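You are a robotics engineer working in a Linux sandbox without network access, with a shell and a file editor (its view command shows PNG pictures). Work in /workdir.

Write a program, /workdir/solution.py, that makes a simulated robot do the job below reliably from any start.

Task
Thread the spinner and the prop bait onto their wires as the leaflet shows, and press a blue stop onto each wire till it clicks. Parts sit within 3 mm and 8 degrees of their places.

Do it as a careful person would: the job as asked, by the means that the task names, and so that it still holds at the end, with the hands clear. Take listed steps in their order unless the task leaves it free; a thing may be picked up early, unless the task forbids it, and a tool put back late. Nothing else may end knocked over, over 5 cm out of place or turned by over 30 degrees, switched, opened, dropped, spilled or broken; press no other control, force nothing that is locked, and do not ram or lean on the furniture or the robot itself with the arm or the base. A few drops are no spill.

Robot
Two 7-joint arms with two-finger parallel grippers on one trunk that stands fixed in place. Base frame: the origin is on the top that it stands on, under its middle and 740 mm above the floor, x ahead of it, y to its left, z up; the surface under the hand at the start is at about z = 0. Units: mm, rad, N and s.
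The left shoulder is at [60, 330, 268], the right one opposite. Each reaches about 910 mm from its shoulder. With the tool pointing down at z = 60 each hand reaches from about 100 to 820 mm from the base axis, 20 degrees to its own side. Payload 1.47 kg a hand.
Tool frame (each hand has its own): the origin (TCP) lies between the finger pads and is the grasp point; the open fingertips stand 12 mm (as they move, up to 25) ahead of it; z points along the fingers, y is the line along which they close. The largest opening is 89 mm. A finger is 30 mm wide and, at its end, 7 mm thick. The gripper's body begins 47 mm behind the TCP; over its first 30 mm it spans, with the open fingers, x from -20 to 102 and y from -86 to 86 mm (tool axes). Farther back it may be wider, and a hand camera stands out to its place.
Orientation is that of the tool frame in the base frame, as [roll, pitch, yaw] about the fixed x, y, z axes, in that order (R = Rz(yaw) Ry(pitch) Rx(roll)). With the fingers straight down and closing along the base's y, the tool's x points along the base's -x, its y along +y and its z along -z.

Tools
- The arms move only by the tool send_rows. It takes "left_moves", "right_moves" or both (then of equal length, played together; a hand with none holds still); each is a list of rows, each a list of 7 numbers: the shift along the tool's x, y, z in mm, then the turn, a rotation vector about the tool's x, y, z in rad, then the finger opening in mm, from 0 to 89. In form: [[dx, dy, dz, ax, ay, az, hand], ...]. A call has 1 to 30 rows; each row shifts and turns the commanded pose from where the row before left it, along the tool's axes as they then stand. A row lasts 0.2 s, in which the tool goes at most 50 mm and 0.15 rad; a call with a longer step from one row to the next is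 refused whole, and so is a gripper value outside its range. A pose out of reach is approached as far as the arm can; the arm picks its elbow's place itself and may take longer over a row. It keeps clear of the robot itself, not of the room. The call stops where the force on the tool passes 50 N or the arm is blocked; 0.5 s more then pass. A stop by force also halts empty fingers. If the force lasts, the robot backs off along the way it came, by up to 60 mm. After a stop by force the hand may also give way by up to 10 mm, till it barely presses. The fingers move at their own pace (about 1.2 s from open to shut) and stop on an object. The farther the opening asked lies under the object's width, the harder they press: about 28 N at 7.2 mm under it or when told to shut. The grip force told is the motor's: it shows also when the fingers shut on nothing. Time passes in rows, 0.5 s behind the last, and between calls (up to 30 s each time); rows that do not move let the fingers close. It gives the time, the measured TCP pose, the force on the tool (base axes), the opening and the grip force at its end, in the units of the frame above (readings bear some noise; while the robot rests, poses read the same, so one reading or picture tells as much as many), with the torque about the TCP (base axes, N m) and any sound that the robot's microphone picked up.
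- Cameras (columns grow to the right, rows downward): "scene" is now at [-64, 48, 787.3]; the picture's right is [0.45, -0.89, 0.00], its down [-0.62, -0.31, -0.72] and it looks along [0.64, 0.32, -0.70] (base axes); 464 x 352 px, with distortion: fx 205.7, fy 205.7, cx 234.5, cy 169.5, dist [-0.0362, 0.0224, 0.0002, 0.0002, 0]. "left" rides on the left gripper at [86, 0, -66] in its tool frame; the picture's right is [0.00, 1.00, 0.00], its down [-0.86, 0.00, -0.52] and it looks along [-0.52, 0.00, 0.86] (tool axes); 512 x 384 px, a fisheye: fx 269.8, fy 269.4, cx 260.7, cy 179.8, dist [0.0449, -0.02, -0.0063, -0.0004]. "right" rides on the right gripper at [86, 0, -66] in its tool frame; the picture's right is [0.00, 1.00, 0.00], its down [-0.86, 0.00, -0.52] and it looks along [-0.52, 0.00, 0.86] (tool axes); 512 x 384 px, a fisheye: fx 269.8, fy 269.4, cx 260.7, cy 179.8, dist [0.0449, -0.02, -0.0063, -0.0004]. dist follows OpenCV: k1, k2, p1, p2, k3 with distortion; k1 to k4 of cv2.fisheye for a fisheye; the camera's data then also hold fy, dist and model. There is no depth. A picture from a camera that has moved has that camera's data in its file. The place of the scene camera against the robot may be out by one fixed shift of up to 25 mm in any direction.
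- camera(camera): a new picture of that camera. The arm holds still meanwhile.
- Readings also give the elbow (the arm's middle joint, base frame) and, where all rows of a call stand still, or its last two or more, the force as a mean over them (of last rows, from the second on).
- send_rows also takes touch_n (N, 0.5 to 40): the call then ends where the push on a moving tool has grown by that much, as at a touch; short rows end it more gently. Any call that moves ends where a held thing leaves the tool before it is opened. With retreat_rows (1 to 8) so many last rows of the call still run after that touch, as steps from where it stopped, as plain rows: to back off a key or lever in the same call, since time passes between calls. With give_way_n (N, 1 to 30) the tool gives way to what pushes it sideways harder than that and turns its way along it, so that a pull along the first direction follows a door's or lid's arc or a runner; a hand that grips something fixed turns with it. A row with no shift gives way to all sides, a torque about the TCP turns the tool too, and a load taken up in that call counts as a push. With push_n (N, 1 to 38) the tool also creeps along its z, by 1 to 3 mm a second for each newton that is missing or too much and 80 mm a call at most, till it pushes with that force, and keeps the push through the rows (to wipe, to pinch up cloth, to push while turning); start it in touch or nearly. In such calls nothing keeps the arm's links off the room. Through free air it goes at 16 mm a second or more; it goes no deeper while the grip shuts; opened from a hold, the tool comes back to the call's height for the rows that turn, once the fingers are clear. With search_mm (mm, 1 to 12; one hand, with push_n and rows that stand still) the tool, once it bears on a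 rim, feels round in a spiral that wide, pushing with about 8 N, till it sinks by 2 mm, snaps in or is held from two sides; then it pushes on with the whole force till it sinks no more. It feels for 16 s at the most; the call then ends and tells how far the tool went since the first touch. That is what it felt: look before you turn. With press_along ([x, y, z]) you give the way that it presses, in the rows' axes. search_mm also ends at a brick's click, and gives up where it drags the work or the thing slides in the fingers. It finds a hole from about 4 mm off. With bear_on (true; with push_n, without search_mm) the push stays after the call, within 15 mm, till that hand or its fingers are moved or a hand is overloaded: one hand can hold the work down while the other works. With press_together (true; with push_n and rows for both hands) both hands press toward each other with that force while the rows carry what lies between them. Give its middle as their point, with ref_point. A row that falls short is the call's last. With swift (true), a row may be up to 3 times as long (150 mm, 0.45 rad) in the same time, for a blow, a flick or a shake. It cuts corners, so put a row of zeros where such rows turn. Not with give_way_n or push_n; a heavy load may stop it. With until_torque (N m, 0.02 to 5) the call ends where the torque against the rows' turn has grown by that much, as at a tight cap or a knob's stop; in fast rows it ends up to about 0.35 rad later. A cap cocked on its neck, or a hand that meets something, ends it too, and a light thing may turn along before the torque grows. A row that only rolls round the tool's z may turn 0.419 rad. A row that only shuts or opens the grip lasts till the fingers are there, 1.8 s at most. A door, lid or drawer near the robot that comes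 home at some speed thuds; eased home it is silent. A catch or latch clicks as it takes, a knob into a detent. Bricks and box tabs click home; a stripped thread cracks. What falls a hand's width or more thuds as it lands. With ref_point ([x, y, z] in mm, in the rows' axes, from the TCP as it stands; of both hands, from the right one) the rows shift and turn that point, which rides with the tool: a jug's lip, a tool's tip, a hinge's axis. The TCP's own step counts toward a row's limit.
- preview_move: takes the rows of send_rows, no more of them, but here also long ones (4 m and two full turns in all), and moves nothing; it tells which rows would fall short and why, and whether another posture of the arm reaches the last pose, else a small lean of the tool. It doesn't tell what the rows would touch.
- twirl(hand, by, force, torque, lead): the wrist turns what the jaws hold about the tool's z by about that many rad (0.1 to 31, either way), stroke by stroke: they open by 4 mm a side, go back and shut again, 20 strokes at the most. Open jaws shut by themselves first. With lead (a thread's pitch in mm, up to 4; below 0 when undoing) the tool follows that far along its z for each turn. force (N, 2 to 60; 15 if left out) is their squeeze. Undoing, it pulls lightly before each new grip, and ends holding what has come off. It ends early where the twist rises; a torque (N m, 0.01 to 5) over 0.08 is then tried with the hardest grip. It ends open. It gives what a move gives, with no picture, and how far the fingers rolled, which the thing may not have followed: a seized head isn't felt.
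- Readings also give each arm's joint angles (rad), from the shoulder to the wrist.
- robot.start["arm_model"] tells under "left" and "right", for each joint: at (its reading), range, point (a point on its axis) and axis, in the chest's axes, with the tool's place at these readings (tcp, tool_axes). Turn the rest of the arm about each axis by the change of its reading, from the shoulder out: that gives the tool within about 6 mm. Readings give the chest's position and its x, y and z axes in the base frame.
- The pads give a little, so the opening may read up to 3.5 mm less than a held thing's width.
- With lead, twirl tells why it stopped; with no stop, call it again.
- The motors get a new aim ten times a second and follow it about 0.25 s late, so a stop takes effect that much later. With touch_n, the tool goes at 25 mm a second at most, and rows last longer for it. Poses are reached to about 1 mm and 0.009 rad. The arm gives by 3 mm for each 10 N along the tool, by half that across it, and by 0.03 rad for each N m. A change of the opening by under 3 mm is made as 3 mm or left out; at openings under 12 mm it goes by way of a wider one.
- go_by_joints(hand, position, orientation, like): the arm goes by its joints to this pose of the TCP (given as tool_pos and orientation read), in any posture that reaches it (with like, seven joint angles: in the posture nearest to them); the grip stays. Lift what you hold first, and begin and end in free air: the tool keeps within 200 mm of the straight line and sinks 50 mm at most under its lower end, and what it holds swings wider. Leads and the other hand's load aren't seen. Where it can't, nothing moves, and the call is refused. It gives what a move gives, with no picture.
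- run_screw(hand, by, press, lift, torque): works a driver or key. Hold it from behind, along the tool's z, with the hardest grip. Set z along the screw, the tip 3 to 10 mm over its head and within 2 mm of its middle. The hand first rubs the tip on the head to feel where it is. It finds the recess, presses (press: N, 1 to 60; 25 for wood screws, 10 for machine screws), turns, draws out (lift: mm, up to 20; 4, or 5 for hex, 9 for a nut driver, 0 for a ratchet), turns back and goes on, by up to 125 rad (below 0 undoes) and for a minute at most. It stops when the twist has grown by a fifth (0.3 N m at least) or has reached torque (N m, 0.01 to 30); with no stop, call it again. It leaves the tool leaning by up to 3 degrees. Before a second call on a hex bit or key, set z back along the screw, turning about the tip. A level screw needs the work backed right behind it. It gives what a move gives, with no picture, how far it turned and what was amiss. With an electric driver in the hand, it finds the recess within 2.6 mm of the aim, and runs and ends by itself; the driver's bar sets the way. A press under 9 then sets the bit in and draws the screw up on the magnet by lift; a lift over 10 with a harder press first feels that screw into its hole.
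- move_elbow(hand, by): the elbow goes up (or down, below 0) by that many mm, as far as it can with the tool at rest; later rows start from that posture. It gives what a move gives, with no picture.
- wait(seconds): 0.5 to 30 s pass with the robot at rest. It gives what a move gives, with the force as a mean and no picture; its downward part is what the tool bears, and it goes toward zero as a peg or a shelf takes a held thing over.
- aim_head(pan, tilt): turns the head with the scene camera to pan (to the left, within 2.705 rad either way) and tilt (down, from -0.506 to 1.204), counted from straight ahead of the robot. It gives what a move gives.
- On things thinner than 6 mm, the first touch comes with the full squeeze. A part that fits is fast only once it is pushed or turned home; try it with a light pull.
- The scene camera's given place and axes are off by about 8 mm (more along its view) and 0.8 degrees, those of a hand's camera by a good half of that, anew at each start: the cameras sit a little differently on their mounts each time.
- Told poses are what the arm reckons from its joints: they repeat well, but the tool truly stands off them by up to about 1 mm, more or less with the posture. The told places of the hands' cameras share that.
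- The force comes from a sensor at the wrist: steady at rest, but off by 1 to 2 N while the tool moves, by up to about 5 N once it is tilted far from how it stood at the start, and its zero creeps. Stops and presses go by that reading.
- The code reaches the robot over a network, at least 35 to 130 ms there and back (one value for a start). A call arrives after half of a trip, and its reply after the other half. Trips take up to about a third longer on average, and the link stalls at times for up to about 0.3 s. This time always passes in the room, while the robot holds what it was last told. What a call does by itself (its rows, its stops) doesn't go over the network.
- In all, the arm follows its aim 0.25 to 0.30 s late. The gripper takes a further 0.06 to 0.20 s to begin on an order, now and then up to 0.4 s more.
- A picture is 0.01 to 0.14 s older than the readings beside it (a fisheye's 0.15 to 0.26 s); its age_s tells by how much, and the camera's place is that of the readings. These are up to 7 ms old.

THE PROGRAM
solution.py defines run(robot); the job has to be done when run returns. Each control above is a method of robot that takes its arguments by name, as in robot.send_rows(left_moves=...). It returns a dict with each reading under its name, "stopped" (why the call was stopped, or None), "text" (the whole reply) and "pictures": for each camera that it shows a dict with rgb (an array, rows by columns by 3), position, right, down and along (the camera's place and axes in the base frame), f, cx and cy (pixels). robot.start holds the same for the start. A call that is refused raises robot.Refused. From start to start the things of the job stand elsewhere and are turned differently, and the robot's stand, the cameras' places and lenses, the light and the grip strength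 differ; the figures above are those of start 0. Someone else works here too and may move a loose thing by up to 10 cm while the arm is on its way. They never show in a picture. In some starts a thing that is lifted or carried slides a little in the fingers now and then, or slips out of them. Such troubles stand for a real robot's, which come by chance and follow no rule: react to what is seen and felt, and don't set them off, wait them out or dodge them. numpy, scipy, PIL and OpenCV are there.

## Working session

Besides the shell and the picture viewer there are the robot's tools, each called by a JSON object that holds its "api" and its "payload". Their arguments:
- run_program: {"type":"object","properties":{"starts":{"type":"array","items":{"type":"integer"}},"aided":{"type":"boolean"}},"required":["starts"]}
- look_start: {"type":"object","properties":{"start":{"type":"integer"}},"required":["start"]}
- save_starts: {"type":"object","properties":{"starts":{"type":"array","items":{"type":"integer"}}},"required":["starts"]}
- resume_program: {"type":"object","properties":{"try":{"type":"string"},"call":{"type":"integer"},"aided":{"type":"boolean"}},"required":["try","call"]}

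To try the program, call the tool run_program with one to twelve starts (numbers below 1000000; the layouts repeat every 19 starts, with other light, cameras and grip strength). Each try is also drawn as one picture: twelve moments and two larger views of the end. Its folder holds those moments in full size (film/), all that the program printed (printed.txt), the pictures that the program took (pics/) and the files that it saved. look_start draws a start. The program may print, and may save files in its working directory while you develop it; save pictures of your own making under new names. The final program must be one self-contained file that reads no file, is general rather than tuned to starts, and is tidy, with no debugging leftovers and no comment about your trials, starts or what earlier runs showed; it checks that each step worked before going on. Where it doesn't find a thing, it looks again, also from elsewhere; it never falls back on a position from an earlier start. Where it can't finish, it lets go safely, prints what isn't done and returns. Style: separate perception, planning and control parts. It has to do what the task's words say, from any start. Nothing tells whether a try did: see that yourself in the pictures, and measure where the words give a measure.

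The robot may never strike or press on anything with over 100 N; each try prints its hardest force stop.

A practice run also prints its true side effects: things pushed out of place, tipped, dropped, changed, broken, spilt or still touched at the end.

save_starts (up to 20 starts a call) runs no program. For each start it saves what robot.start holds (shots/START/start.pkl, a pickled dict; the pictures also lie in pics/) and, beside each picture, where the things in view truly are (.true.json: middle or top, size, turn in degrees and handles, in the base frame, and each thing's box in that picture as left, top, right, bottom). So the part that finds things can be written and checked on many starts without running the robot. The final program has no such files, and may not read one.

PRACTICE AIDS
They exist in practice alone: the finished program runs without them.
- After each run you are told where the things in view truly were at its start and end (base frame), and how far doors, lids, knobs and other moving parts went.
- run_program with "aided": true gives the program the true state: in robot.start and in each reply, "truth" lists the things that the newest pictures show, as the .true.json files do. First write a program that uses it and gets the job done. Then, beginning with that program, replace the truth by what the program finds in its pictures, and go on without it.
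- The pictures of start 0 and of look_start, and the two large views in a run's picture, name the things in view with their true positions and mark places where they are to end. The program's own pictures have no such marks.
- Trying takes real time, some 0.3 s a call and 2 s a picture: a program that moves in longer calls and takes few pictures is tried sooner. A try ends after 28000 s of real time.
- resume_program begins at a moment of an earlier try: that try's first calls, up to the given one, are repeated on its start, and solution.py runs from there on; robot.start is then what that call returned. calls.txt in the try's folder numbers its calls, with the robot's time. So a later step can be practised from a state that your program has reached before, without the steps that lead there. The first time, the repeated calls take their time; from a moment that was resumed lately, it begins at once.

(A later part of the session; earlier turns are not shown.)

```bash
cd /workdir; cat src/h_find.py
```

```text
FAINT_BELIEF, LEAST_BELIEF, FIRM_BELIEF = 0.45, 0.68, 0.85
RESTING_HEIGHT = 48.0       # the middle of a loose part lies lower, unless the part hangs on a wire


def trace(image, view, points, directions, reach, ridge=False):
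    """Looks across lines for a rising edge, or for a thin line. Gives the pixels found, the normals, the contrast."""
    pixels = view.project(points)
    tangents = unit(view.project(points + 0.1 * directions) - pixels)
    normals = np.stack([-tangents[:, 1], tangents[:, 0]], 1)
    across = np.arange(-reach - 3.5, reach + 3.6, 0.25)
    lines = pixels[:, None] + across[:, None] * normals[:, None]
    profiles = np.mean([sample(image, lines + along * tangents[:, None]) for along in (-1, 0, 1)], 0)
    if ridge:
        left, middle, right = profiles[:, :-24], profiles[:, 12:-12], profiles[:, 24:]
        response = np.linalg.norm(middle - (left + right) / 2, axis=-1) - 0.5 * np.linalg.norm(left - right, axis=-1)
    else:
        response = 4 * ndimage.gaussian_filter1d(profiles, 2, axis=1, order=1)[:, 12:-12]
    rows, peak = np.arange(len(points)), response.argmax(1)
    inner = np.clip(peak, 1, response.shape[1] - 2)
    a, b, c = (response[rows, inner + k] for k in (-1, 0, 1))
    offset = across[12:-12][inner] + 0.25 * np.clip((a - c) / (2 * (a - 2 * b + c) - 1e-9), -1, 1)
    return pixels + normals * offset[:, None], normals, np.where(peak == inner, b, 0)


@dataclass
class Trace:
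    """Model points, in the holder's frame or the tool's, with where one view shows their lines to be."""
    view: View
    points: np.ndarray
    pixels: np.ndarray
    normals: np.ndarray
    doubt: float
    on_hand: bool = False

    def misfit(self, holder_pose, mount):
        seat = mount.inverse() if self.on_hand else (self.view.tool @ mount).inverse() @ holder_pose
        return ((self.view.lens.project(seat.apply(self.points)) - self.pixels) * self.normals).sum(1) / self.doubt


def trace_fingers(view, reach):
    points, directions = finger_outline(view.opening)
    pixels, normals, contrast = trace(view.grey, view, view.tool.apply(points), directions @ view.tool.R.T, reach)
    good = contrast > 6
    return Trace(view, points[good], pixels[good], normals[good], 0.35, on_hand=True)


def trace_plate(view, holder, reach):
    """The edges of the plate's top, where its grey gives way to the wood that its sides mirror."""
    points, directions = [], []
    for axis, side in itertools.product((0, 1), (1, -1)):
        out = np.eye(3)[axis] * side
        along = np.cross(UP, out)
        spread = np.arange(6 - holder.HALF[1 - axis], holder.HALF[1 - axis] - 5, 6.0)
        points.append(out * holder.HALF[axis] + holder.TOP * UP + np.outer(spread, along))
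        directions.append(np.tile(along, (len(spread), 1)))
    points, directions = np.vstack(points), np.vstack(directions)
    world = holder.pose.apply(points)
    pixels, normals, contrast = trace(view.warmth, view, world, directions @ holder.pose.R.T, reach)
    good = (contrast > 3) & (sample(view.clear, pixels + 4 * normals) * sample(view.clear, pixels - 4 * normals) > 0.9)
    good &= sample(view.member("plain"), pixels - 3 * normals) > 0.6
    return Trace(view, points[good], pixels[good], normals[good], 0.9)


def trace_wire(view, holder, wire, bare_from, reach):
    world = holder.on_wire(wire, np.arange(wire.tip - 2, bare_from + 6, -3.0))
    if len(world):
        steps = np.linalg.norm(view.project(world + UP) - view.project(world), axis=1)
        world = world[view.sees(world) & (steps > 0.22)]
    if not len(world):
        return Trace(view, np.zeros((0, 3)), np.zeros((0, 2)), np.zeros((0, 2)), 1.0)
    pixels, normals, contrast = trace(view.rgb, view, world, np.tile(UP, (len(world), 1)), reach, ridge=True)
    good = (contrast > 9) & (sample(view.clear, pixels + 4 * normals) * sample(view.clear, pixels - 4 * normals) > 0.9)
    return Trace(view, holder.pose.local(world[good]), pixels[good], normals[good], 0.45)


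def adjust(traces, holder, mount, mount_doubt):
    """Fits the holder's place, and the camera's seat within its doubt, to the traces."""
    def poses(x):
        return (holder.pose @ flat_pose(x[:2], x[2] / 100), mount @ Pose(x[3:6], turn(x[6:] / 1000)))

    def residuals(x):
        return np.concatenate([line.misfit(*poses(x)) for line in traces] + [x / np.append([9, 9, 9], mount_doubt)])

    fit = least_squares(residuals, np.zeros(9), loss="cauchy", f_scale=1.5, max_nfev=25)
    holder_pose, mount = poses(fit.x)
    return Holder(holder_pose), mount, int((np.abs(fit.fun[:-9]) < 1.5).sum())


def seat_camera(eye, finger_views):
    """Finds where the camera sits from the fingers that it sees."""
    nowhere = Holder(flat_pose((0, 0), 0))
    start = eye.mount

    def edginess(shift):
        eye.mount = start @ Pose(np.array(shift, float), np.eye(3))
        return sum(np.minimum(trace(view.grey, view, view.tool.apply(finger_outline(view.opening)[0]),
                                    finger_outline(view.opening)[1] @ view.tool.R.T, 2.5)[2], 15).sum()
                   for view in finger_views)

    shift = max(itertools.product(range(-10, 11, 2), range(-10, 11, 2), range(-18, 19, 6)), key=edginess)
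    eye.mount = start @ Pose(np.array(shift, float), np.eye(3))
    for reach in (5, 3, 2):
        _, eye.mount, _ = adjust([trace_fingers(view, reach) for view in finger_views], nowhere, eye.mount,
                                 [8, 8, 12, 9, 9, 9])


def measure_holder(scene, views, finger_views=()):
    """Fits the holder to its edges and wires, and with views of the fingers the camera's seat as well.

    Gives the holder and the number of points that bear it out."""
    holder, eye, support = scene.holder, views[0].eye, 0
    for reach in (6, 3, 2):
        traces = [trace_plate(view, holder, reach) for view in views]
        if reach < 6:
            traces += [trace_wire(view, holder, wire, scene.stack_top(wire), reach + 0.5)
                       for view in views for wire in WIRES]
        traces += [trace_fingers(view, 2) for view in finger_views]
        holder, mount, support = adjust(traces, holder, eye.mount, [6, 6, 6, 12, 12, 12] if finger_views else [1e-3] * 6)
        if finger_views:
            eye.mount = mount
    return holder, support


def find_holder(plan, yaws):
    """The plate is a grey oblong in the wood, with two dark clamps. Which end is which is left open."""
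    plain = plan.layer(lambda view: view.member("plain"), Holder.TOP)
    x, y = Holder.HALF
    terms = [(1.0, rim_boxes(x - 8, y - 8, 0, 8)), (0.5, [(-x, x, -y, y)]), (-1.0, rim_boxes(x, y, 2, 10))]
    score, pose = plan.placements([(plain, terms)], yaws)[0]
    return Holder(pose) if score > 0.95 else None


def orient_holder(holder, views):
    """Turns the holder so that the labels lie toward its -y, and the wire that stands higher toward its x."""
    def evidence(pose):
        labels = pose.apply(np.vstack([grid_points(np.arange(x - 20, x + 20), np.arange(-32, -25), [Holder.TOP])
                                       for x in (-50, 50)]))
        stub = Holder(pose).on_wire(PROP_BAIT, np.arange(SPINNER.tip + 3, PROP_BAIT.tip - 1, 2.0))
        ink = [sample(view.ink, view.project(labels)).mean() for view in views if view.sees(labels).mean() > 0.9]
        line = [np.minimum(trace(view.rgb, view, stub, np.tile(UP, (len(stub), 1)), 1.5, True)[2], 20).mean()
                for view in views if view.sees(stub).all()]
        return np.median(ink or [0]) / 0.3, np.median(line or [0]) / 40

    turned = holder.pose @ flat_pose((0, 0), math.pi)
    return Holder(max((holder.pose, turned), key=lambda pose: sum(evidence(pose))))


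def find_boards(plan):
    """Boards are lighter than the bench and cast a shadow on it. Gives the job's own, and another job's."""
    def relief(view):
        fine = np.clip(view.light - cv2.GaussianBlur(view.light, (0, 0), 6), -0.08, 0.08)
        return fine * (1 - cv2.dilate(view.member("plain"), disc(5)))

    def oblongs(half, count):
        terms = [(sign / 2, rim_boxes(*half, *band)[pair]) for sign, band in ((1, (-6, 0)), (-1, (0, 6)))
                 for pair in (slice(0, 2), slice(2, 4))]
        found = plan.placements([(layer, terms)], np.arange(0, math.pi, 0.025), count, (230, 115))
        return [pose for score, pose in found if score > 0.05]

    layer, boards = plan.layer(relief, Board.TOP), []
    for pose in oblongs(Board.HALF, 2):
        choices = [Board(pose @ flat_pose((0, 0), yaw), pins) for yaw in (0, math.pi) for pins in Board.PATTERNS]
        boards.append(max(choices, key=lambda board: pin_evidence(board, plan.views)))
        layer[boards[-1].covers(np.dstack([plan.places, layer]), 10)] = 0
    return boards, next((OtherBoard(pose) for pose in oblongs(OtherBoard.HALF, 1)), None)


def pin_evidence(board, views):
    total = 0.0
    for place in board.pin_places(Board.TOP + 4):
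        dots = [sample(cv2.dilate(view.ink, disc(7)), view.project(place)) for view in views if view.sees(place)]
        total += min(0.3, np.median(dots or [0.1])) - 0.1
    return total


def find_leaflet(plan):
    """The leaflet's front edge parts the wood from paper with print on it."""
    plain = plan.layer(lambda view: view.member("plain"), 0)
    wood = plan.layer(lambda view: ramp(np.linalg.norm(view.chroma - WOOD_CHROMA, axis=2), 0.07, 0.04), 0)
    ink = plan.layer(lambda view: view.ink * view.member("plain"), 0)
    w = Leaflet.HALF_WIDTH
    pattern = [(plain, [(1.0, [(-w, w, 0, 12)])]),
               (wood, [(1.0, [(-w, w, -12, 0)]), (0.3, [(-w - 20, -w, 0, 10), (w, w + 20, 0, 10)])]),
               (np.minimum(cv2.blur(ink, (15, 15)), 0.05), [(12.0, [(-w, w, 30, 110)])])]
    score, pose = plan.placements(pattern, np.arange(0, 2 * math.pi, 0.03))[0]
    return Leaflet(pose) if score > 2.15 else None


def find_cloth(plan):
    """Points over any broad heap of blue cloth."""
    heap = cv2.morphologyEx((plan.layer(lambda view: view.member("blue"), 40) > 0.35).astype(np.uint8),
                            cv2.MORPH_OPEN, disc(40 / plan.cell))
    places = plan.places[::2, ::2][heap[::2, ::2] > 0]
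    return np.vstack([np.column_stack([places, np.full(len(places), z)]) for z in (45, 90)])


def find_scene(views, finger_views):
    """All but the parts; None if the holder is not in the views. Also refines the camera's seat."""
    centre = np.mean([view.camera.p for view in views], 0) + [40, 0, 0]
    fine, coarse = Plan(views, centre, 440, 2.0), Plan(views, centre, 440, 3.0)
    holder = find_holder(fine, np.arange(0, math.pi, 0.04))
    if holder is None:
        return None
    scene = Scene(holder, [], None, find_leaflet(coarse), find_cloth(coarse))
    scene.holder = orient_holder(measure_holder(scene, views)[0], views)
    scene.holder = measure_holder(scene, views, finger_views)[0]
    scene.boards, scene.other_board = find_boards(fine)
    return scene


def find_holder_again(scene, views):
    """The holder where it was or, if it has been moved, near by; None if the views do not show it."""
    if not views:
        return None
    holder, support = measure_holder(scene, views)
    DBG('support', support)
    if support < 45:
        found = find_holder(Plan(views, scene.holder.pose.p, 220, 2.0), scene.holder.yaw + np.arange(-1.5, 1.5, 0.04))
        if found:
            holder, support = measure_holder(replace(scene, holder=found), views)
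    return holder if support >= 45 else None


def sights(kind, views, scene):
    """The views as they tell this kind of part from its ground, each with a mask of where it cannot."""
    holder, threaded, pairs = scene.holder, [part.pose.apply(part.kind.outline) for part in scene.threaded()], []
    for view in views:
        hidden = cv2.dilate(view.outline_mask(threaded), disc(5))
        if kind.colour == "plain":
            top = view.shadow([holder.plate(-2.0)]) * (1 - cv2.dilate(view.outline_mask(holder.fittings), disc(3)))
            faces = [holder.plate(1.5, z) for z in (0, holder.TOP / 2, holder.TOP)]
            grey = np.maximum(view.shadow(faces + (scene.leaflet.faces if scene.leaflet else [])),
                              view.outline_mask(holder.fittings))
            view, hidden = view.against(top), np.maximum(hidden, grey - top)
        pairs.append((view, hidden))
    return pairs


def spots_of(kind, sight, scene):
    """Places where several views agree on a blob of the part's colour and size."""
    views = [view for view, _ in sight]
    maps = [cv2.GaussianBlur(view.member(kind.colour), (0, 0), 1.5) for view in views]
    section = ConvexHull(kind.skin[:, :2]).volume
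    spots = []
    for view, hidden in sight:
        mask = view.member(kind.colour) * view.clear * (1 - hidden)
        if scene.leaflet:
            mask *= 1 - view.shadow(scene.leaflet.faces)
        mask = cv2.morphologyEx((mask > 0.5).astype(np.uint8), cv2.MORPH_OPEN, disc(3))
        _, _, stats, centres = cv2.connectedComponentsWithStats(cv2.morphologyEx(mask, cv2.MORPH_CLOSE, disc(3)))
        for area, pixel in zip(stats[1:, cv2.CC_STAT_AREA], centres[1:]):
            foot = view.on_level(pixel, 0)
            size = area / view.scale(foot) ** 2
            if not 0.15 * section < size < 5 * section or unit(view.camera.p - foot)[2] < 0.5:
                continue
            heights = np.arange(3, RESTING_HEIGHT, 2.0)
            places = np.array([view.on_level(pixel, z) for z in heights])
            seen = np.array([other.sees(places) for other in views])
            shares = np.array([sample(share, other.project(places)) for other, share in zip(views, maps)])
            support = (shares * seen).sum(0) / (seen.sum(0) + 0.3)
            best = np.argmax(support - 0.002 * np.abs(heights - scene.ground(foot) - kind.colour_centre[2]))
            if support[best] > 0.3 and scene.may_hold_parts(places[best]):
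                spots.append((support[best] * min(3, seen[:, best].sum()), places[best]))
    kept = []
    for _, place in sorted(spots, key=lambda spot: -spot[0]):
        if all(norm((place - other)[:2]) > 0.5 * kind.radius + 6 for other in kept):
            kept.append(place)
    return kept + spots_on_wires(kind, sight, scene)


def spots_on_wires(kind, sight, scene):
    """Places over the stacks where the views agree on the part's colour."""
    spots = []
    for wire in WIRES:
        places = scene.holder.on_wire(wire, np.arange(scene.stack_top(wire) + 10, wire.tip + kind.height / 2, 2.0))
        if len(places):
            seen = np.array([sample(view.clear * (1 - hidden), view.project(places)) > 0.9 for view, hidden in sight])
            shares = np.array([sample(view.member(kind.colour), view.project(places)) for view, _ in sight])
            support = ndimage.gaussian_filter1d((shares * seen).sum(0) / (seen.sum(0) + 0.6), kind.height / 8)
            spots += [places[support.argmax()]] * bool(support.max() > 0.4)
    return spots


def patches_of(kind, sight, middle, most):
    """Patches from the views that show this place best."""
    ring = middle + kind.radius * 0.7 * np.array([heading(a) for a in np.arange(0, 6, 0.8)] + [UP * 0])
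    shown = [(view.sees(ring).mean(), view, hidden) for view, hidden in sight]
    shown = sorted((entry for entry in shown if entry[0] > 0.5), key=lambda entry: -entry[0] * entry[1].scale(middle))
    patches = [Patch(view, kind, middle, hidden) for _, view, hidden in shown[:most]]
    return [patch for patch in patches if len(patch.pixels) > 20]


def belief(part, scene):
    """How well a fit bears out that this is the part, and that it rests on the bench or on what the job uses."""
    if scene.caught_on(part):
        return part.match / part.kind.usual_match - 0.1
    above = np.percentile(part.skin[:, 2] - scene.ground(part.skin), 1)
    leeway = 12.0 if part.kind is PROPELLER else 4.0
    return float(part.match / part.kind.usual_match - 0.04 * max(0.0, above - leeway, -above - 8))


def fit_part(kind, patches, spot, scene, rounds):
    """The part at a spot by its colour or, as wings may mirror the wood, by its edges."""
    if spot[2] > RESTING_HEIGHT:
        return fit_hanging(kind, patches, spot)
    fit = fit_resting(kind, patches, spot, rounds)
    if kind.winged and belief(fit, scene) < FIRM_BELIEF:
        by_rims = fit_rims(kind, [patch.view for patch in patches], spot, scene.ground(spot))
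        if belief(by_rims, scene) > FAINT_BELIEF:
            again = fit_resting(kind, patches, by_rims.pose.apply(kind.colour_centre), rounds)
            fit = again if again.cost < fit.cost else fit
            if len(patches) > 2 and belief(fit, scene) < min(FIRM_BELIEF, belief(by_rims, scene) + 0.1):
                return replace(by_rims, match=min(by_rims.match, 0.98 * FIRM_BELIEF * kind.usual_match))
    return fit


def find_parts(kinds, views, scene, known=(), least=LEAST_BELIEF):
    """The likeliest parts of these kinds, as many of each as it is listed, apart from those already known."""
    def taken(place, parts):
        return any(cKDTree(part.skin).query(place)[0] < 5 or norm(part.middle - place) < 11 for part in parts)

    fits = []
    for kind in dict.fromkeys(kinds):
        sight = sights(kind, views, scene)
        for place in spots_of(kind, sight, scene):
            patches = [] if taken(place, known) else patches_of(kind, sight, place, 4)
            if patches:
                fits.append(fit_part(kind, patches, place, scene, rounds=3))
    wanted, parts = list(kinds), []
    for fit in sorted(fits, key=lambda fit: -belief(fit, scene)):
        decoys = [decoy for decoy in scene.decoys if decoy.kind is fit.kind and belief(fit, scene) < FIRM_BELIEF]
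        if fit.kind in wanted and belief(fit, scene) > least and not taken(fit.middle, parts + decoys + list(known)):
            wanted.remove(fit.kind)
            parts.append(settled(fit, scene))
    return parts


def settled(part, scene):
    """A part that stands nearly straight is set straight, and one that is nearly on a top is set on it."""
    R, sign = part.pose.R, np.sign(part.axis[2])
    if not any(part.kind.rest_tilts) and angle_between(part.axis, sign * UP) < (0.14 if part.kind.winged else 0.09):
        R = turn_onto(part.axis, sign * UP) @ R
    part = replace(part, pose=Pose(part.middle - R @ part.kind.middle, R))
    above = part.skin[:, 2].min() - scene.ground(part.middle)
    seats = [boss for board in scene.boards for boss in board.bosses_under(part.middle)]
    if not seats or part.kind is not PROPELLER:
        seats.append(0.0)
    above -= min(seats, key=lambda seat: abs(above - seat))
    DBG('settled', part.kind.name, 'above', round(float(above), 1))
    return replace(part, pose=part.pose.shifted(-above * UP)) if -7 < above < (6.5 if part.kind is SKIRT else 4.5) else part


def bears_out(patch, part):
    """Whether this one view shows the part where it is fitted."""
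    both, either = patch.agreement(part.pose)
    return both > 0.6 * part.kind.usual_match * either or (
        part.kind.winged and rim_strength(part.kind, part.pose.p[None], part.pose.R[None], [patch.view]).mean() > 0.3)


def find_again(part, views, scene):
    """The part from close by, if the newest view still shows it where it was."""
    kind, centre = part.kind, part.pose.apply(part.kind.colour_centre)
    sight = sights(kind, views, scene)
    for place in [place for place in spots_of(kind, sight, scene) if norm((place - centre)[:2]) < 9] + [centre]:
        patches = patches_of(kind, sight, place, len(views))
        if patches:
            fit = fit_part(kind, patches, place, scene, rounds=6)
            DBG('again', kind.name, fit.middle, fit.axis, round(belief(fit, scene), 2), len(patches))
            if belief(fit, scene) > LEAST_BELIEF and all(bears_out(patch, fit) for patch in patches if patch.view is sight[-1][0]):
                backward = kind is STOP and bore_evidence(fit, views) < 0
                DBG('bore', round(bore_evidence(fit, views), 2)) if kind is STOP else 0
                return settled(replace(fit, pose=fit.flipped) if backward else fit, scene)
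    return None


def bore_evidence(stop, views):
    """Above nil where close views show a stop's bore at its foot and none at its top; below nil if the other way."""
    total, offsets = 0.0, grid_points((-0.8, 0, 0.8), (-0.8, 0, 0.8), [0])[:, None]
    for view, (z, end) in itertools.product(views, ((0, -1), (STOP.height, 1))):
        centre = stop.pose.apply(z * UP)
        facing = end * stop.axis @ unit(view.camera.p - centre)
        if facing > 0.45 and view.scale(centre) > 0.95 and view.sees(centre):
            ring, hole = (np.log(sample(view.rgb[..., 2], view.project(stop.pose.apply(offsets + circle))) + 4)
                          for circle in (lathe((z, 3.3)), lathe((z, 0.9))))
            total -= end * facing * ((np.percentile(ring, 30, axis=1) - hole.mean(1)).max() - 0.13)
    return total


def outlines_of(shapes, pose, view):
    """Pixels along the outlines of these convex pieces, and the normals there."""
    pixels, normals = [], []
    for shape in shapes:
        hull = cv2.convexHull(view.project(pose.apply(shape)).astype(np.float32))[:, 0]
        for a, b in zip(hull, np.roll(hull, -1, 0)):
            count = max(1, round(norm(b - a)))
            pixels.append(a + np.outer(np.arange(count) + 0.5, b - a) / count)
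            normals.append(np.tile(unit(b - a)[::-1] * [1, -1], (count, 1)))
    return np.vstack(pixels), np.vstack(normals)


def contours_of(kind, pose, view):
    """The outlines of a part's pieces, and of the end that faces the camera with its bore."""
    end = 1 if pose.R[:, 2] @ (view.camera.p - pose.apply(kind.middle)) > 0 else -1
    z = kind.height * (end + 1) / 2
    rim = kind.outline[np.abs(kind.outline[:, 2] - z) < 1e-6]
    shapes = list(kind.pieces) + [mark for mark in kind.marks if kind is SKIRT] + [rim]
    if end in kind.mouths or kind is SKIRT:
        shapes += [lathe((z, MOUTH_RADIUS))] * 2
    return outlines_of(shapes, pose, view)


def find_slide(kind, held, pad, views):
    """How far a held part has slid across the line of sight, in the tool frame."""
    across = frame_along(pad - views[0].eye.mount.p)[:, 0]
    slides = np.arange(-11, 11.1, 0.2)
    score = -0.15 * np.abs(slides) * len(views)
    for view in views:
        pixels, normals = contours_of(kind, view.tool @ held, view)
        shifts = view.project(view.tool.apply(pad + np.outer(slides, across))) - view.project(view.tool.apply(pad))
        score += (edge_strength(view, pixels + shifts[:, None], normals) * np.abs(normals[:, 1])).sum(1)
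    score = ndimage.gaussian_filter1d(score, 2.5)
    DBG_SLIDE(kind, slides, score)
    return across * slides[score.argmax()]


def find_yaw(part, views):
    """The turn of a threaded part about its wire, from the edges along its wings or round its eyes."""
    kind = part.kind
    rims = [wing[:24] for wing in kind.pieces[1:]] + [eye[10:] for eye in kind.marks]

    def edginess(yaw):
        pose, total = Pose(part.pose.p, turn(UP * yaw)), 0.0
        for view, rim in itertools.product(views, rims):
            points = pose.apply(rim)
            along = unit(view.project(np.roll(points, -1, 0)) - view.project(np.roll(points, 1, 0)))
            strength = edge_strength(view, view.project(points), along[:, ::-1] * [1, -1])
            total += strength[np.hypot(rim[:, 0], rim[:, 1]) > 10].sum()
        return total

    if kind.winged:
        return max(np.arange(0, kind.yaw_period, 0.02), key=edginess)
    patches = [Patch(view, kind, part.middle) for view in views]
    return min(np.arange(0, kind.yaw_period, 0.04), key=lambda yaw: sum(
        np.square(patch.misfit(Pose(part.pose.p, turn(UP * yaw)))).sum() for patch in patches))


def shows(part, views):
    """Whether the part's colour fills its outline and, as grey things may lie behind a grey part, edges run along it."""
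    kind, filling, edges = part.kind, [], []
    for view in views:
        patch = Patch(view, kind, part.middle)
        filling.extend(patch.colour[patch.render(part.pose, patch.blur)[0] > 0.9])
        strength = edge_strength(view, *outlines_of(kind.pieces[1:] or kind.pieces, part.pose, view))
        edges.extend(strength[strength != 0])
    DBG('shows', len(edges), len(filling) and round(float(np.mean(filling)), 2), len(edges) and round(float(np.percentile(edges, 30)), 2))
    return (len(filling) > 30 and len(edges) > 25 and np.mean(filling) > 0.5
            and (kind.colour != "plain" or np.percentile(edges, 30) > 0.25))


def find_on_wire(kind, wire, scene, views):
    """The wire's next part, if the views show it on its seat."""
    part = scene.seated(kind, wire, scene.holder.yaw)
    views = [view for view in views if view.sees(part.middle)]
    if views and kind.yaw_period:
        part = scene.seated(kind, wire, find_yaw(part, views))
    DBG('on wire', kind.name, round(math.degrees(part.yaw)))
    return part if shows(part, views) else None
```

```bash
cd /workdir; cat src/k_kinematics.py src/l_space.py src/p_arm.py
```

```text
# ======================================================================================
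# Planning
# ======================================================================================

class Kinematics:
    """One arm's chain, worked on many postures at once."""

    def __init__(self, model, chest):
        self.at = np.array(model["at"])
        self.low, self.high = np.array(model["range"]).T
        self.points = chest.apply(model["point"])
        self.axes = unit(np.array(model["axis"]) @ chest.R.T)
        axes = Rotation.from_matrix(np.array(model["tool_axes"]).T).as_matrix()
        self.tool = chest @ Pose(np.array(model["tcp"]), axes)
        self.shoulder = self.points[0]
        self._skew = np.array([np.cross(np.eye(3), a) for a in self.axes])

    def chain(self, q):
        """Joint points (n, 7, 3), joint axes (n, 7, 3), tool places (n, 3) and tool axes (n, 3, 3)."""
        change = np.atleast_2d(q) - self.at
        R, t = np.tile(np.eye(3), (len(change), 1, 1)), np.zeros((len(change), 3))
        points, axes = [], []
        for i, K in enumerate(self._skew):
            points.append(R @ self.points[i] + t)
            axes.append(R @ self.axes[i])
            a = change[:, i, None, None]
            R = R @ (np.eye(3) + np.sin(a) * K + (1 - np.cos(a)) * (K @ K))
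            t = points[-1] - R @ self.points[i]
        return np.stack(points, 1), np.stack(axes, 1), R @ self.tool.p + t, R @ self.tool.R

    def pose(self, q):
        _, _, p, R = self.chain(q)
        return Pose(p[0], R[0])

    def may_reach(self, tool, spare=0.0):
        """A quick test that rules out poses for which the arm is too short."""
        return norm(tool.p - 247 * tool.R[:, 2] - self.shoulder) < 722 + spare

    def jacobian(self, points, axes, p):
        return np.concatenate([np.cross(axes, p[:, None] - points) / 300, axes], 2).transpose(0, 2, 1)

    def solve(self, p, R, q, rounds=40, margin=0.06):
        """Postures near q for the tool poses (p, R), and which of them get there."""
        q = np.array(np.atleast_2d(q), float)
        p, R = np.broadcast_to(p, (len(q), 3)), np.broadcast_to(R, (len(q), 3, 3))
        done = np.zeros(len(q), bool)
        for _ in range(rounds):
            live = np.flatnonzero(~done)
            if not len(live):
                break
            points, axes, tool_p, tool_R = self.chain(q[live])
            error = np.hstack([(p[live] - tool_p) / 300, rotvec_of(R[live] @ tool_R.transpose(0, 2, 1))])
            size = np.linalg.norm(error, axis=1)
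            done[live] = size < 1e-3
            J = self.jacobian(points, axes, tool_p)
            damping = (1e-4 + 0.05 * size * size)[:, None, None] * np.eye(6)
            step = (J.transpose(0, 2, 1) @ np.linalg.solve(J @ J.transpose(0, 2, 1) + damping, error[..., None]))[..., 0]
            step *= np.minimum(1, 0.5 / np.maximum(np.abs(step).max(1), 1e-9))[:, None]
            q[live] = np.clip(q[live] + step, self.low + margin, self.high - margin)
        return q, done

    def dexterity(self, q):
        """The Jacobian's least singular value: near 0 the arm cannot move some way."""
        points, axes, p, _ = self.chain(q)
        return np.linalg.svd(self.jacobian(points, axes, p), compute_uv=False)[:, -1]

    def seeds(self, place):
        """Postures to start a search from: the elbow up and swung to either side, the wrist in its several ways."""
        azimuth = azimuth_of(place - self.shoulder)
        wrists = ((0, 0.5, 0), (0, -0.6, 0), (1.5, 0.8, -1.5), (-1.5, 0.8, 1.5),
                  (0, 0.8, 2.5), (0, 0.8, -2.5), (1.5, 0.8, 1.5), (-1.5, 0.8, -1.5))
        return np.array([(swing - azimuth, 0.3, -swing, 2.0, *wrist)
                         for swing in (-1.0, -0.5, 0.0, 0.5, 1.0) for wrist in wrists])


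def segment_distance(points, a, b):
    """Distances (n, m) of m points from n segments."""
    ab = (b - a)[:, None]
    ap = points[None] - a[:, None]
    along = np.clip((ap * ab).sum(-1) / np.maximum((ab * ab).sum(-1), 1e-9), 0, 1)
    return np.linalg.norm(ap - along[..., None] * ab, axis=-1)


class Space:
    """What stands on the bench, as points on its surfaces, and the room that is left for the arm."""

    PALM_MARGIN = 4.0

    def __init__(self, kinematics, points):
        self.kinematics = kinematics
        self.points = points
        self.tree = cKDTree(points)
        self.coarse = self._thinned(points, 5.0)
        self.tall = self._thinned(points[points[:, 2] > 45], 12.0)

    @staticmethod
    def _thinned(points, cell):
        points = points[np.argsort(-points[:, 2])]
        return points[np.unique(np.floor(points / cell), axis=0, return_index=True)[1]]

    def finger_room(self, tool, opening):
        near = self.points[self.tree.query_ball_point(tool.apply([0, 0, -10]), 45 + opening / 2 + 20)]
        if not len(near):
            return 20.0
        return float(min(20.0, box_distance(tool.local(near), finger_boxes(opening)).min()))

    def palm_room(self, tool, opening):
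        boxes = np.concatenate([PALM_BOXES, finger_boxes(opening)[[3, 7]]])
        room = tool.apply(box_corners(boxes).reshape(-1, 3))[:, 2].min()
        local = tool.local(self.coarse)
        near = local[(np.abs(local - [25, 0, -110]) < [110, 110, 105]).all(1)]
        if len(near):
            room = min(room, box_distance(near, boxes).min())
        return float(min(20.0, room - self.PALM_MARGIN))

    def hand_room(self, tool, opening):
        return min(self.finger_room(tool, opening), self.palm_room(tool, opening))

    def load_room(self, points):
        return float(min(20.0, points[:, 2].min(), self.tree.query(points, distance_upper_bound=20)[0].min()))

    def arm_room(self, q):
        """For each posture, how far the links from the shoulder to the flange stay from everything."""
        points, axes, p, R = self.kinematics.chain(q)
        shoulder, elbow, wrist = points[:, 1], points[:, 3], points[:, 5]
        back, side = axes[:, 4], axes[:, 5]
        forearm, fork = wrist + 320 * back, wrist + 160 * back
        bow, housing = wrist + 70 * back + 52 * side, wrist + 54 * side
        head, flange = p - 250 * R[:, :, 2], p - 195 * R[:, :, 2]
        links = [(shoulder, elbow, 75), (elbow, forearm, 62), (forearm, fork, 48), (fork, wrist, 43), (fork, bow, 43),
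                 (bow, housing, 43), (wrist - 16 * side, housing, 45), (wrist, head, 46), (wrist, flange, 42),
                 (head, flange, 43)]
        room = np.full(len(p), np.inf)
        for a, b, radius in links:
            room = np.minimum(room, np.minimum(a[:, 2], b[:, 2]) - radius - 20)
            if len(self.tall) and min(a[:, 2].min(), b[:, 2].min()) < self.tall[:, 2].max() + radius + 40:
                room = np.minimum(room, segment_distance(self.tall, a, b).min(1) - radius)
        return np.minimum(room, 40.0)


# ======================================================================================
# Control
# ======================================================================================

class Slipped(Exception):
    """The part has left the fingers."""


class Unfinished(Exception):
    """A step that cannot be done."""


def reading_pose(reading, hand):
    return Pose(np.array(reading[hand + "_tool_pos"], float),
                Rotation.from_euler("xyz", reading[hand + "_orientation"]).as_matrix())


class Arm:
    """One arm with its gripper and camera. It keeps track of the commanded pose, on which all rows build."""

    def __init__(self, robot, hand):
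        self.robot, self.hand, self.reading = robot, hand, robot.start
        chest = Pose(np.array(self.reading["chest position"]), np.array(self.reading["chest axes"]).T)
        self.kinematics = Kinematics(self.reading["arm_model"][hand], chest)
        self.eye = Eye()
        self.aim = self.pose
        self.asked_opening = min(89.0, self.opening)
        self.held_width = None
        self.clicked = False

    @property
    def pose(self):
        return reading_pose(self.reading, self.hand)

    @property
    def joints(self):
        return np.array(self.reading[self.hand + "_joint angles"])

    @property
    def force(self):
        return np.array(self.reading[self.hand + "_force"])

    @property
    def opening(self):
        return float(self.reading[self.hand + "_opening"])

    def _note(self, reading):
        self.reading = reading
        self.clicked |= any(word in str(reading.get("heard")) for word in ("click", "snap"))
        DBG('heard', reading["heard"]) if reading.get("heard") else 0
        if self.held_width and (self.opening < min(self.held_width - 4.5, 7.0) or "left the tool" in str(reading["stopped"])):
            DBG('SLIPPED', self.opening, self.pose.p, reading["stopped"])
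            self.held_width, self.aim = None, self.pose
            raise Slipped("the part slipped out of the fingers")

    def move(self, *goals, step=45.0, opening=None, rest=0, **guard):
        """Goes through the goals along straight lines, then rests for so many rows. True if it got there."""
        if opening is not None:
            self.asked_opening = float(np.clip(opening, 0, 89))
        rows, last = [], self.aim
        for start, goal in zip((self.aim,) + goals, goals):
            distance, angle = start.gap(goal)
            count = max(1, math.ceil(distance / step), math.ceil(angle / 0.13))
            for pose in (start.toward(goal, (i + 1) / count) for i in range(count)):
                change, last = last.inverse() @ pose, pose
                rows.append([float(x) for x in (*change.p, *rotvec_of(change.R), self.asked_opening)])
        rows += [[0.0] * 6 + [self.asked_opening]] * rest
        for first in range(0, len(rows), 30):
            self._note(self.robot.send_rows(**{self.hand + "_moves": rows[first:first + 30]}, **guard))
            if self.reading["stopped"] or "would meet" in self.reading["text"]:
                DBG('STOPPED', self.reading["stopped"]) if not guard else 0
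                self.aim = self.pose
                return False
        distance, angle = self.pose.gap(last)
        self.aim = Pose(self.pose.p, last.R) if "give_way_n" in guard else last
        DBG('short', round(distance, 1), round(angle, 2)) if (distance > 3 or angle > 0.04) else 0
        return distance < (7 if "give_way_n" in guard else 3) and angle < 0.04

    def shift(self, by, **how):
        return self.move(self.aim.shifted(by), **how)

    def place(self, goal, step=10.0):
        """Moves, and then makes up for what the fingertips fall short."""
        self.move(goal, step=step, rest=2)
        for _ in range(2):
            pose = self.pose
            miss = goal.apply(PAD_POINT) - pose.apply(PAD_POINT)
            if (norm(miss) < 0.55 and goal.gap(pose)[1] < 0.012) or norm(miss) > 6:
                break
            self.move(goal @ pose.inverse() @ self.aim, rest=2)
        return self.pose.gap(goal)[0] < 2

    def grip(self, opening):
        self.held_width = None
        self.move(self.aim, opening=opening)

    def hold(self, least, most):
        """Shuts the fingers. True if they stop on something of such a width; from then on its loss is noticed."""
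        self.grip(0)
        if least < self.opening < most:
            self.held_width = self.opening
        return self.held_width is not None

    def swing(self, goal, posture):
        """Goes by the joints. True if it got there."""
        try:
            self._note(self.robot.go_by_joints(
                hand=self.hand, position=[float(x) for x in goal.p], like=[float(x) for x in posture],
                orientation=roll_pitch_yaw(goal.R)))
        except self.robot.Refused:
            DBG('refused', goal.p, posture, self.joints)
            return False
        distance, angle = self.pose.gap(goal)
        self.aim = self.pose if self.reading["stopped"] else goal
        DBG('swing off', distance, angle, posture, self.joints) if distance > 4 or np.abs(posture - self.joints).max() > 0.4 else 0
        return distance < 8 and angle < 0.06

    def look(self):
        """A view from where the arm rests."""
        picture = self.robot.camera(camera=self.hand)["pictures"][self.hand]
        view = View(picture, self.pose, self.opening, self.eye)
        DBG_VIEW(view)
        return view
```

```bash
cd /workdir; sed -n 1,270p src/m_planner.py
```

```text
TRAVEL_HEIGHT = 270.0
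BORE_LEAN = math.radians(46)        # at this lean the camera looks straight down the bore of a held part
FLOOR_GAP = 1.7                     # between the fingers and what the part rests on
PAD_POINT = np.array([-10.0, 0.0, 20.0])        # about where a held part is, in the tool frame
TURNING_SLACK = 16.0                # by which the jaws open wider than a threaded part that is to be turned
# Beyond these angles the joints near their ends or wind the arm up; leaning back further, the elbow meets the trunk.
EASY_ANGLES = np.array([(-1.7, -0.8, -1.4, 0.0, -2.3, -1.0, -2.7), (1.7, 1.5, 1.4, 2.7, 2.3, 2.0, 2.7)])
SHOULDER_LIMIT = -1.08
LEAST_DEXTERITY = 0.08              # below this lie the arm's dead spots, which a move by the joints cannot cross
CARRYING_LEVELS = (36, 52, 75, 105, 140)        # for the lowest point of a hand and what it carries
RELEASE_AXES = [turn([roll, 0, 0]) @ tool_axes(0, lean)
                for lean in np.radians(range(-48, 61, 12)) for roll in np.radians((0, -30, 30, -55, 55))]


def raised(pose, z=TRAVEL_HEIGHT):
    return Pose(np.array([pose.p[0], pose.p[1], max(z, pose.p[2])]), pose.R)


def facing(tool):
    """The level direction toward the camera's side of the hand."""
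    return unit(np.cross(UP, tool.R[:, 1]) * [1, 1, 0])


def lean_of(tool):
    return math.atan2(tool.R[2, 0], -tool.R[2, 2])


def holding(held, foot, yaw):
    """The tool pose that holds a part upright with its foot there."""
    return Pose(foot, turn(UP * yaw)) @ held.inverse()


def spun(pose, centre, angle):
    """The pose turned about the plumb line through the centre."""
    R = turn(UP * angle)
    return Pose(centre + R @ (pose.p - centre), R @ pose.R)


def lowest_finger(tool, opening):
    return tool.apply(box_corners(finger_boxes(opening)).reshape(-1, 3))[:, 2].min()


def in_steps(poses, distance, angle):
    """Poses along straight lines through these, the first left out, no farther apart than so much."""
    for a, b in zip(poses, poses[1:]):
        count = max(1, *np.ceil(np.divide(a.gap(b), (distance, angle))).astype(int))
        yield from (a.toward(b, (i + 1) / count) for i in range(count))


def cheapest(candidates, appraise, tries=30):
    """The best plan from (least cost, candidate) pairs, and its cost. appraise gives (further cost, plan or None)."""
    best, best_cost = None, math.inf
    for cost, candidate in sorted(candidates, key=lambda pair: pair[0]):
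        if cost >= best_cost - 0.4 or tries <= 0:
            break
        result = appraise(candidate)
        if result and result[1] is not None and cost + result[0] < best_cost:
            best, best_cost = result[1], cost + result[0]
        if result and best is not None:
            tries -= 1 if result[1] is None else 6
    return best, best_cost


@dataclass(frozen=True)
class Grasp:
    kind: Kind
    tool: Pose
    held: Pose              # the part in the tool frame
    pad: np.ndarray         # where the pads touch it, in the tool frame
    width: float
    opening: float
    threads: bool = True    # else it only serves to set the part down somewhere better
    hover: Pose = None
    aside: Pose = None      # a second place to look from
    posture: np.ndarray = None

    @property
    def likely_openings(self):
        """Between which openings the shut fingers have got the part as planned."""
        return (self.width - 4 if self.threads else 4.0), self.width + 3

    def at_level(self, tool, level):
        """The pose moved up or down till the lowest point of the hand and the part is at this level."""
        points = np.vstack([self.held.apply(self.kind.outline), *box_corners(finger_boxes(self.width)),
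                            *box_corners(PALM_BOXES)])
        return tool.shifted((level - tool.apply(points)[:, 2].min()) * UP)

    def slid(self, by):
        return replace(self, held=self.held.shifted(by), pad=self.pad + by)

    def releases(self):
        """Costs, tool axes and tool heights for letting the part go on the bench, best so that it comes to stand."""
        kind, axes = self.kind, np.array([self.tool.R] + RELEASE_AXES)
        ups = axes[:, 2].T
        part, fingers, palm = (-(points.reshape(-1, 3) @ ups).min(0) for points in (
            self.held.apply(kind.outline), box_corners(finger_boxes(self.opening)), box_corners(PALM_BOXES)))
        heights = np.max([part, fingers + 1, palm + 12], 0)
        cosines = self.held.R[:, 2] @ ups
        tilts = np.arccos(np.clip(np.abs(cosines) if kind.either_way_up else cosines, -1, 1))
        if kind.winged:
            costs = 8 * np.maximum(0, tilts - 0.45)
        else:
            costs = 2 * np.minimum(tilts, 0.7 + np.abs(tilts - math.pi / 2)) + 4 * np.maximum(0, tilts - math.pi / 2)
        return costs + (heights - part) / 6 + 1.5 * np.abs(ups[1]), axes, heights


@dataclass(frozen=True)
class Stroke:
    """Tool poses to go through, after any from which to look, starting from a posture at travelling height."""
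    poses: tuple
    posture: np.ndarray
    lookouts: tuple = ()


@dataclass(frozen=True)
class Threading:
    yaw: float              # of the part
    lowest: float           # how far down the hand can carry the part's foot
    stroke: Stroke


@dataclass
class Setbacks:
    """What has not worked so far, so that the next plan is another one."""
    grasps: list = field(default_factory=list)
    postures: list = field(default_factory=list)

    def count(self, tool):
        return sum(other.gap(tool)[0] < 45 and other.gap(tool)[1] < 0.4 for other in self.grasps)

    def near(self, part):
        return sum(norm(tool.p - part.middle) < 45 for tool in self.grasps)

    def shuns(self, q):
        return (np.abs(q[:, None] - np.reshape(self.postures, (-1, 7))).max(2) < 0.2).any(1)


class Planner:
    """Chooses poses and postures that the arm reaches and that keep it clear of what is on the bench."""

    def __init__(self, kinematics, scene, joints, setbacks, but=None):
        self.kinematics, self.scene, self.joints, self.setbacks = kinematics, scene, joints, setbacks
        self.space = Space(kinematics, scene.obstacles(but))
        self.tool = kinematics.pose(joints)

    # ---- the arm ----

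    def radial(self, place):
        return azimuth_of(place - self.kinematics.shoulder)

    def off_radial(self, tool):
        return abs(wrap(azimuth_of(facing(tool)) - self.radial(tool.p)))

    def follow(self, q, poses):
        """For each posture, the cost of going on from it through the poses; infinite where the arm cannot."""
        kinematics, cost, live = self.kinematics, np.zeros(len(q)), np.arange(len(q))
        for pose in poses:
            if not len(q):
                break
            previous, (q, good) = q, kinematics.solve(pose.p, pose.R, q, 25, 0.1)
            room = self.space.arm_room(q)
            strain = (15 * np.maximum(0, 0.2 - kinematics.dexterity(q)) + np.maximum(0, 35 - room) / 8
                      + np.maximum(0, 520 - kinematics.chain(q)[0][:, 3, 2]) / 150
                      + 1.5 * np.abs(q - np.clip(q, *EASY_ANGLES)).sum(1))
            good &= (room > 12) & (np.abs(q - previous).max(1) < 1.3) & (q[:, 1] > SHOULDER_LIMIT)
            cost[live] += np.where(good, (strain + 0.3 * np.abs(q - previous).sum(1)) / math.sqrt(len(poses)), np.inf)
            live, q = live[good], q[good]
        return cost

    def posture(self, poses):
        """(cost, posture or None): the best one over the first pose from which the arm can go through them all."""
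        kinematics, high = self.kinematics, raised(poses[0])
        if not all(kinematics.may_reach(pose) for pose in poses):
            return 0.0, None
        q, good = kinematics.solve(high.p, high.R, np.vstack([self.joints, kinematics.seeds(high.p)]), 40, 0.2)
        q = q[good & ~self.setbacks.shuns(q)]
        q = q[np.unique(np.round(q / 0.25), axis=0, return_index=True)[1]]
        if not len(q):
            return 0.0, None
        on_the_way = kinematics.dexterity(np.linspace(self.joints, q, 12).reshape(-1, 7)).reshape(12, -1).min(0)
        cost = (0.15 * np.abs(q - self.joints).sum(1) + 0.8 * (on_the_way < LEAST_DEXTERITY)
                + self.follow(q, (high, high.toward(poses[0], 0.6)) + tuple(poses)))
        return (float(cost.min()), q[cost.argmin()]) if np.isfinite(cost).any() else (0.0, None)

    def stroke(self, poses, lookouts=()):
        cost, posture = self.posture(tuple(lookouts) + tuple(poses))
        return cost, None if posture is None else Stroke(tuple(poses), posture, tuple(lookouts))

    def route(self, posture, stride):
        """Postures to go by up to this one, or None. They keep the hand high and leave out the arm's dead spots."""
        kinematics, chance = self.kinematics, np.random.default_rng(len(self.setbacks.postures))
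        distance = norm(kinematics.pose(posture).p - self.tool.p)
        count = int(max(np.abs(posture - self.joints).max() / 0.7, distance / stride)) + 1
        least = min(LEAST_DEXTERITY, 0.8 * kinematics.dexterity([self.joints, posture]).min())
        for size, lift, straight in itertools.product(np.linspace(0, 1.5, 16), (0, 50, 110, 180), (True, False)):
            shares = np.linspace(0, 1, count + 1 + (lift > 0) + 2 * (size > 0))[:, None]
            elbow, wrist, *bends = min(1.0, 3 * size) * chance.normal(0, (0.6, 0.9, 0.2 * size, 0.4 * size))
            swerve = np.sin(math.pi * shares) * [elbow, bends[0], -elbow, 0, wrist, bends[1], -wrist]
            even = self.joints + shares * (posture - self.joints) + swerve
            _, _, p, R = kinematics.chain(even)
            places = np.linspace(p[0], p[-1], len(p)) if straight else p
            places[:, 2] = np.maximum(places[:, 2], TRAVEL_HEIGHT + lift)
            q = np.vstack([self.joints, kinematics.solve(places, R, even, 25, 0.15)[0][1:-1], posture])
            fine = np.vstack([np.linspace(a, b, 13)[1:] for a, b in zip(q, q[1:])])
            tools = [Pose(*pose) for pose in zip(*kinematics.chain(fine)[2:])]
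            if (np.abs(np.diff(q, axis=0)).max() < 1.5 and not self.setbacks.shuns(q[1:-1]).any()
                    and kinematics.dexterity(fine).min() > least and self.space.arm_room(fine).min() > 12
                    and fine[:, 1].min() > min(SHOULDER_LIMIT, self.joints[1]) - 0.05
                    and all(tool.p[2] > TRAVEL_HEIGHT - 22 and self.space.hand_room(tool, 40) > 10 for tool in tools)):
                return q[1:]
        return None

    def can_go(self, poses):
        """Whether the arm gets through these poses along straight lines from where it is, without much strain."""
        return self.follow(self.joints[None], tuple(in_steps((self.tool, *poses), 60, 0.3)))[0] < 9

    def can_carry(self, grasp, poses, room):
        """Whether the hand and its part have this much room all along the way."""
        return all(self.space.load_room((tool @ grasp.held).apply(grasp.kind.outline)) > room
                   and self.space.hand_room(tool, grasp.width) > room for tool in (poses[0], *in_steps(poses, 12, 0.1)))

    def low_way(self, grasp, goals, onward):
        """Start, end and goal of a straight way that leads under or over one of the goals, or None.

        The way is no higher than need be, so that the part cannot fall far.
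        """
        ways = ((raised(self.tool, grasp.at_level(self.tool, level).p[2]), grasp.at_level(goal, level), goal)
                for level, goal in itertools.product(CARRYING_LEVELS, goals))
        free = (way for way in ways if self.can_carry(grasp, (raised(way[1], way[2].p[2]), way[1], way[0]), 10))
        return next((way for way in itertools.islice(free, 4) if self.can_go(way + onward)), None)

    def way_room(self, a, b, opening):
        count = int(norm(b.p - a.p) / 14) + 2
        return min(self.space.hand_room(a.toward(b, share), opening) for share in np.linspace(0, 1, count))

    # ---- picking ----

    @staticmethod
    def pad_points(R, height, width, opening):
        """Places on the pads for the part that keep the fingers off the floor, each with its margin to the edge."""
        slope_x, slope_y, slope_z = R[2]
        spare = height - FLOOR_GAP - abs(slope_y) * (opening / 2 + 7)
        even = min(7.5, spare / (abs(slope_x) - slope_z))
        for x, most in ((even - 15, 7.5), (-4.0, 7.5), (15 - even, 7.5), (-10.0, 5.0), (-11.9, 3.1), (11.9, 3.1)):
            depth = min(most, (spare - PAD_HALF_WIDTH * abs(slope_x) - x * slope_x) / -slope_z)
            margin = min(depth, PAD_HALF_WIDTH - abs(x))
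            if margin > 2.7:
                yield margin, np.array([x, 0.0, tip_reach(width) - depth])

    def _grasps(self, part, pose, point, R, width, cost):
        """(cost, grasp) for the ways to take the part at this point with these tool axes."""
        if R[2, 2] > -0.4 or not self.kinematics.may_reach(Pose(point - 20 * R[:, 2], R), 12.0):
            return
        rough = Pose(point, R)
        nearby = norm((self.tool.p - point)[:2]) < 35 and self.tool.p[2] < TRAVEL_HEIGHT - 30
        cost += 1.5 * (ramp(self.tool.gap(rough)[1], 0.1, 0.35) if nearby else 1.0) + 2.5 * self.setbacks.count(rough)
        cost += 1.2 * self.off_radial(rough) * math.hypot(R[0, 2], R[1, 2]) + 2 * abs(R[2, 1])
        height = point[2] - part.skin[:, 2].min()
        for slack, slack_cost in ((14, 0.0), (7, 0.7)):
            for margin, pad in self.pad_points(R, height, width, width + slack):
                tool = Pose(point - R @ pad, R)
                yield (cost + slack_cost + 0.25 * (7.5 - margin) + 0.02 * (pad[0] + PAD_HALF_WIDTH),
                       Grasp(part.kind, tool, tool.inverse() @ pose, pad, width, width + slack))

    def _fits(self, grasp):
        """Whether the fingers find room, and meet the part nowhere but between their pads."""
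        return (self.space.hand_room(grasp.tool, grasp.opening) > 0.9
                and box_distance(grasp.held.apply(grasp.kind.skin), finger_boxes(grasp.width + 2)).min() > -0.5)
```

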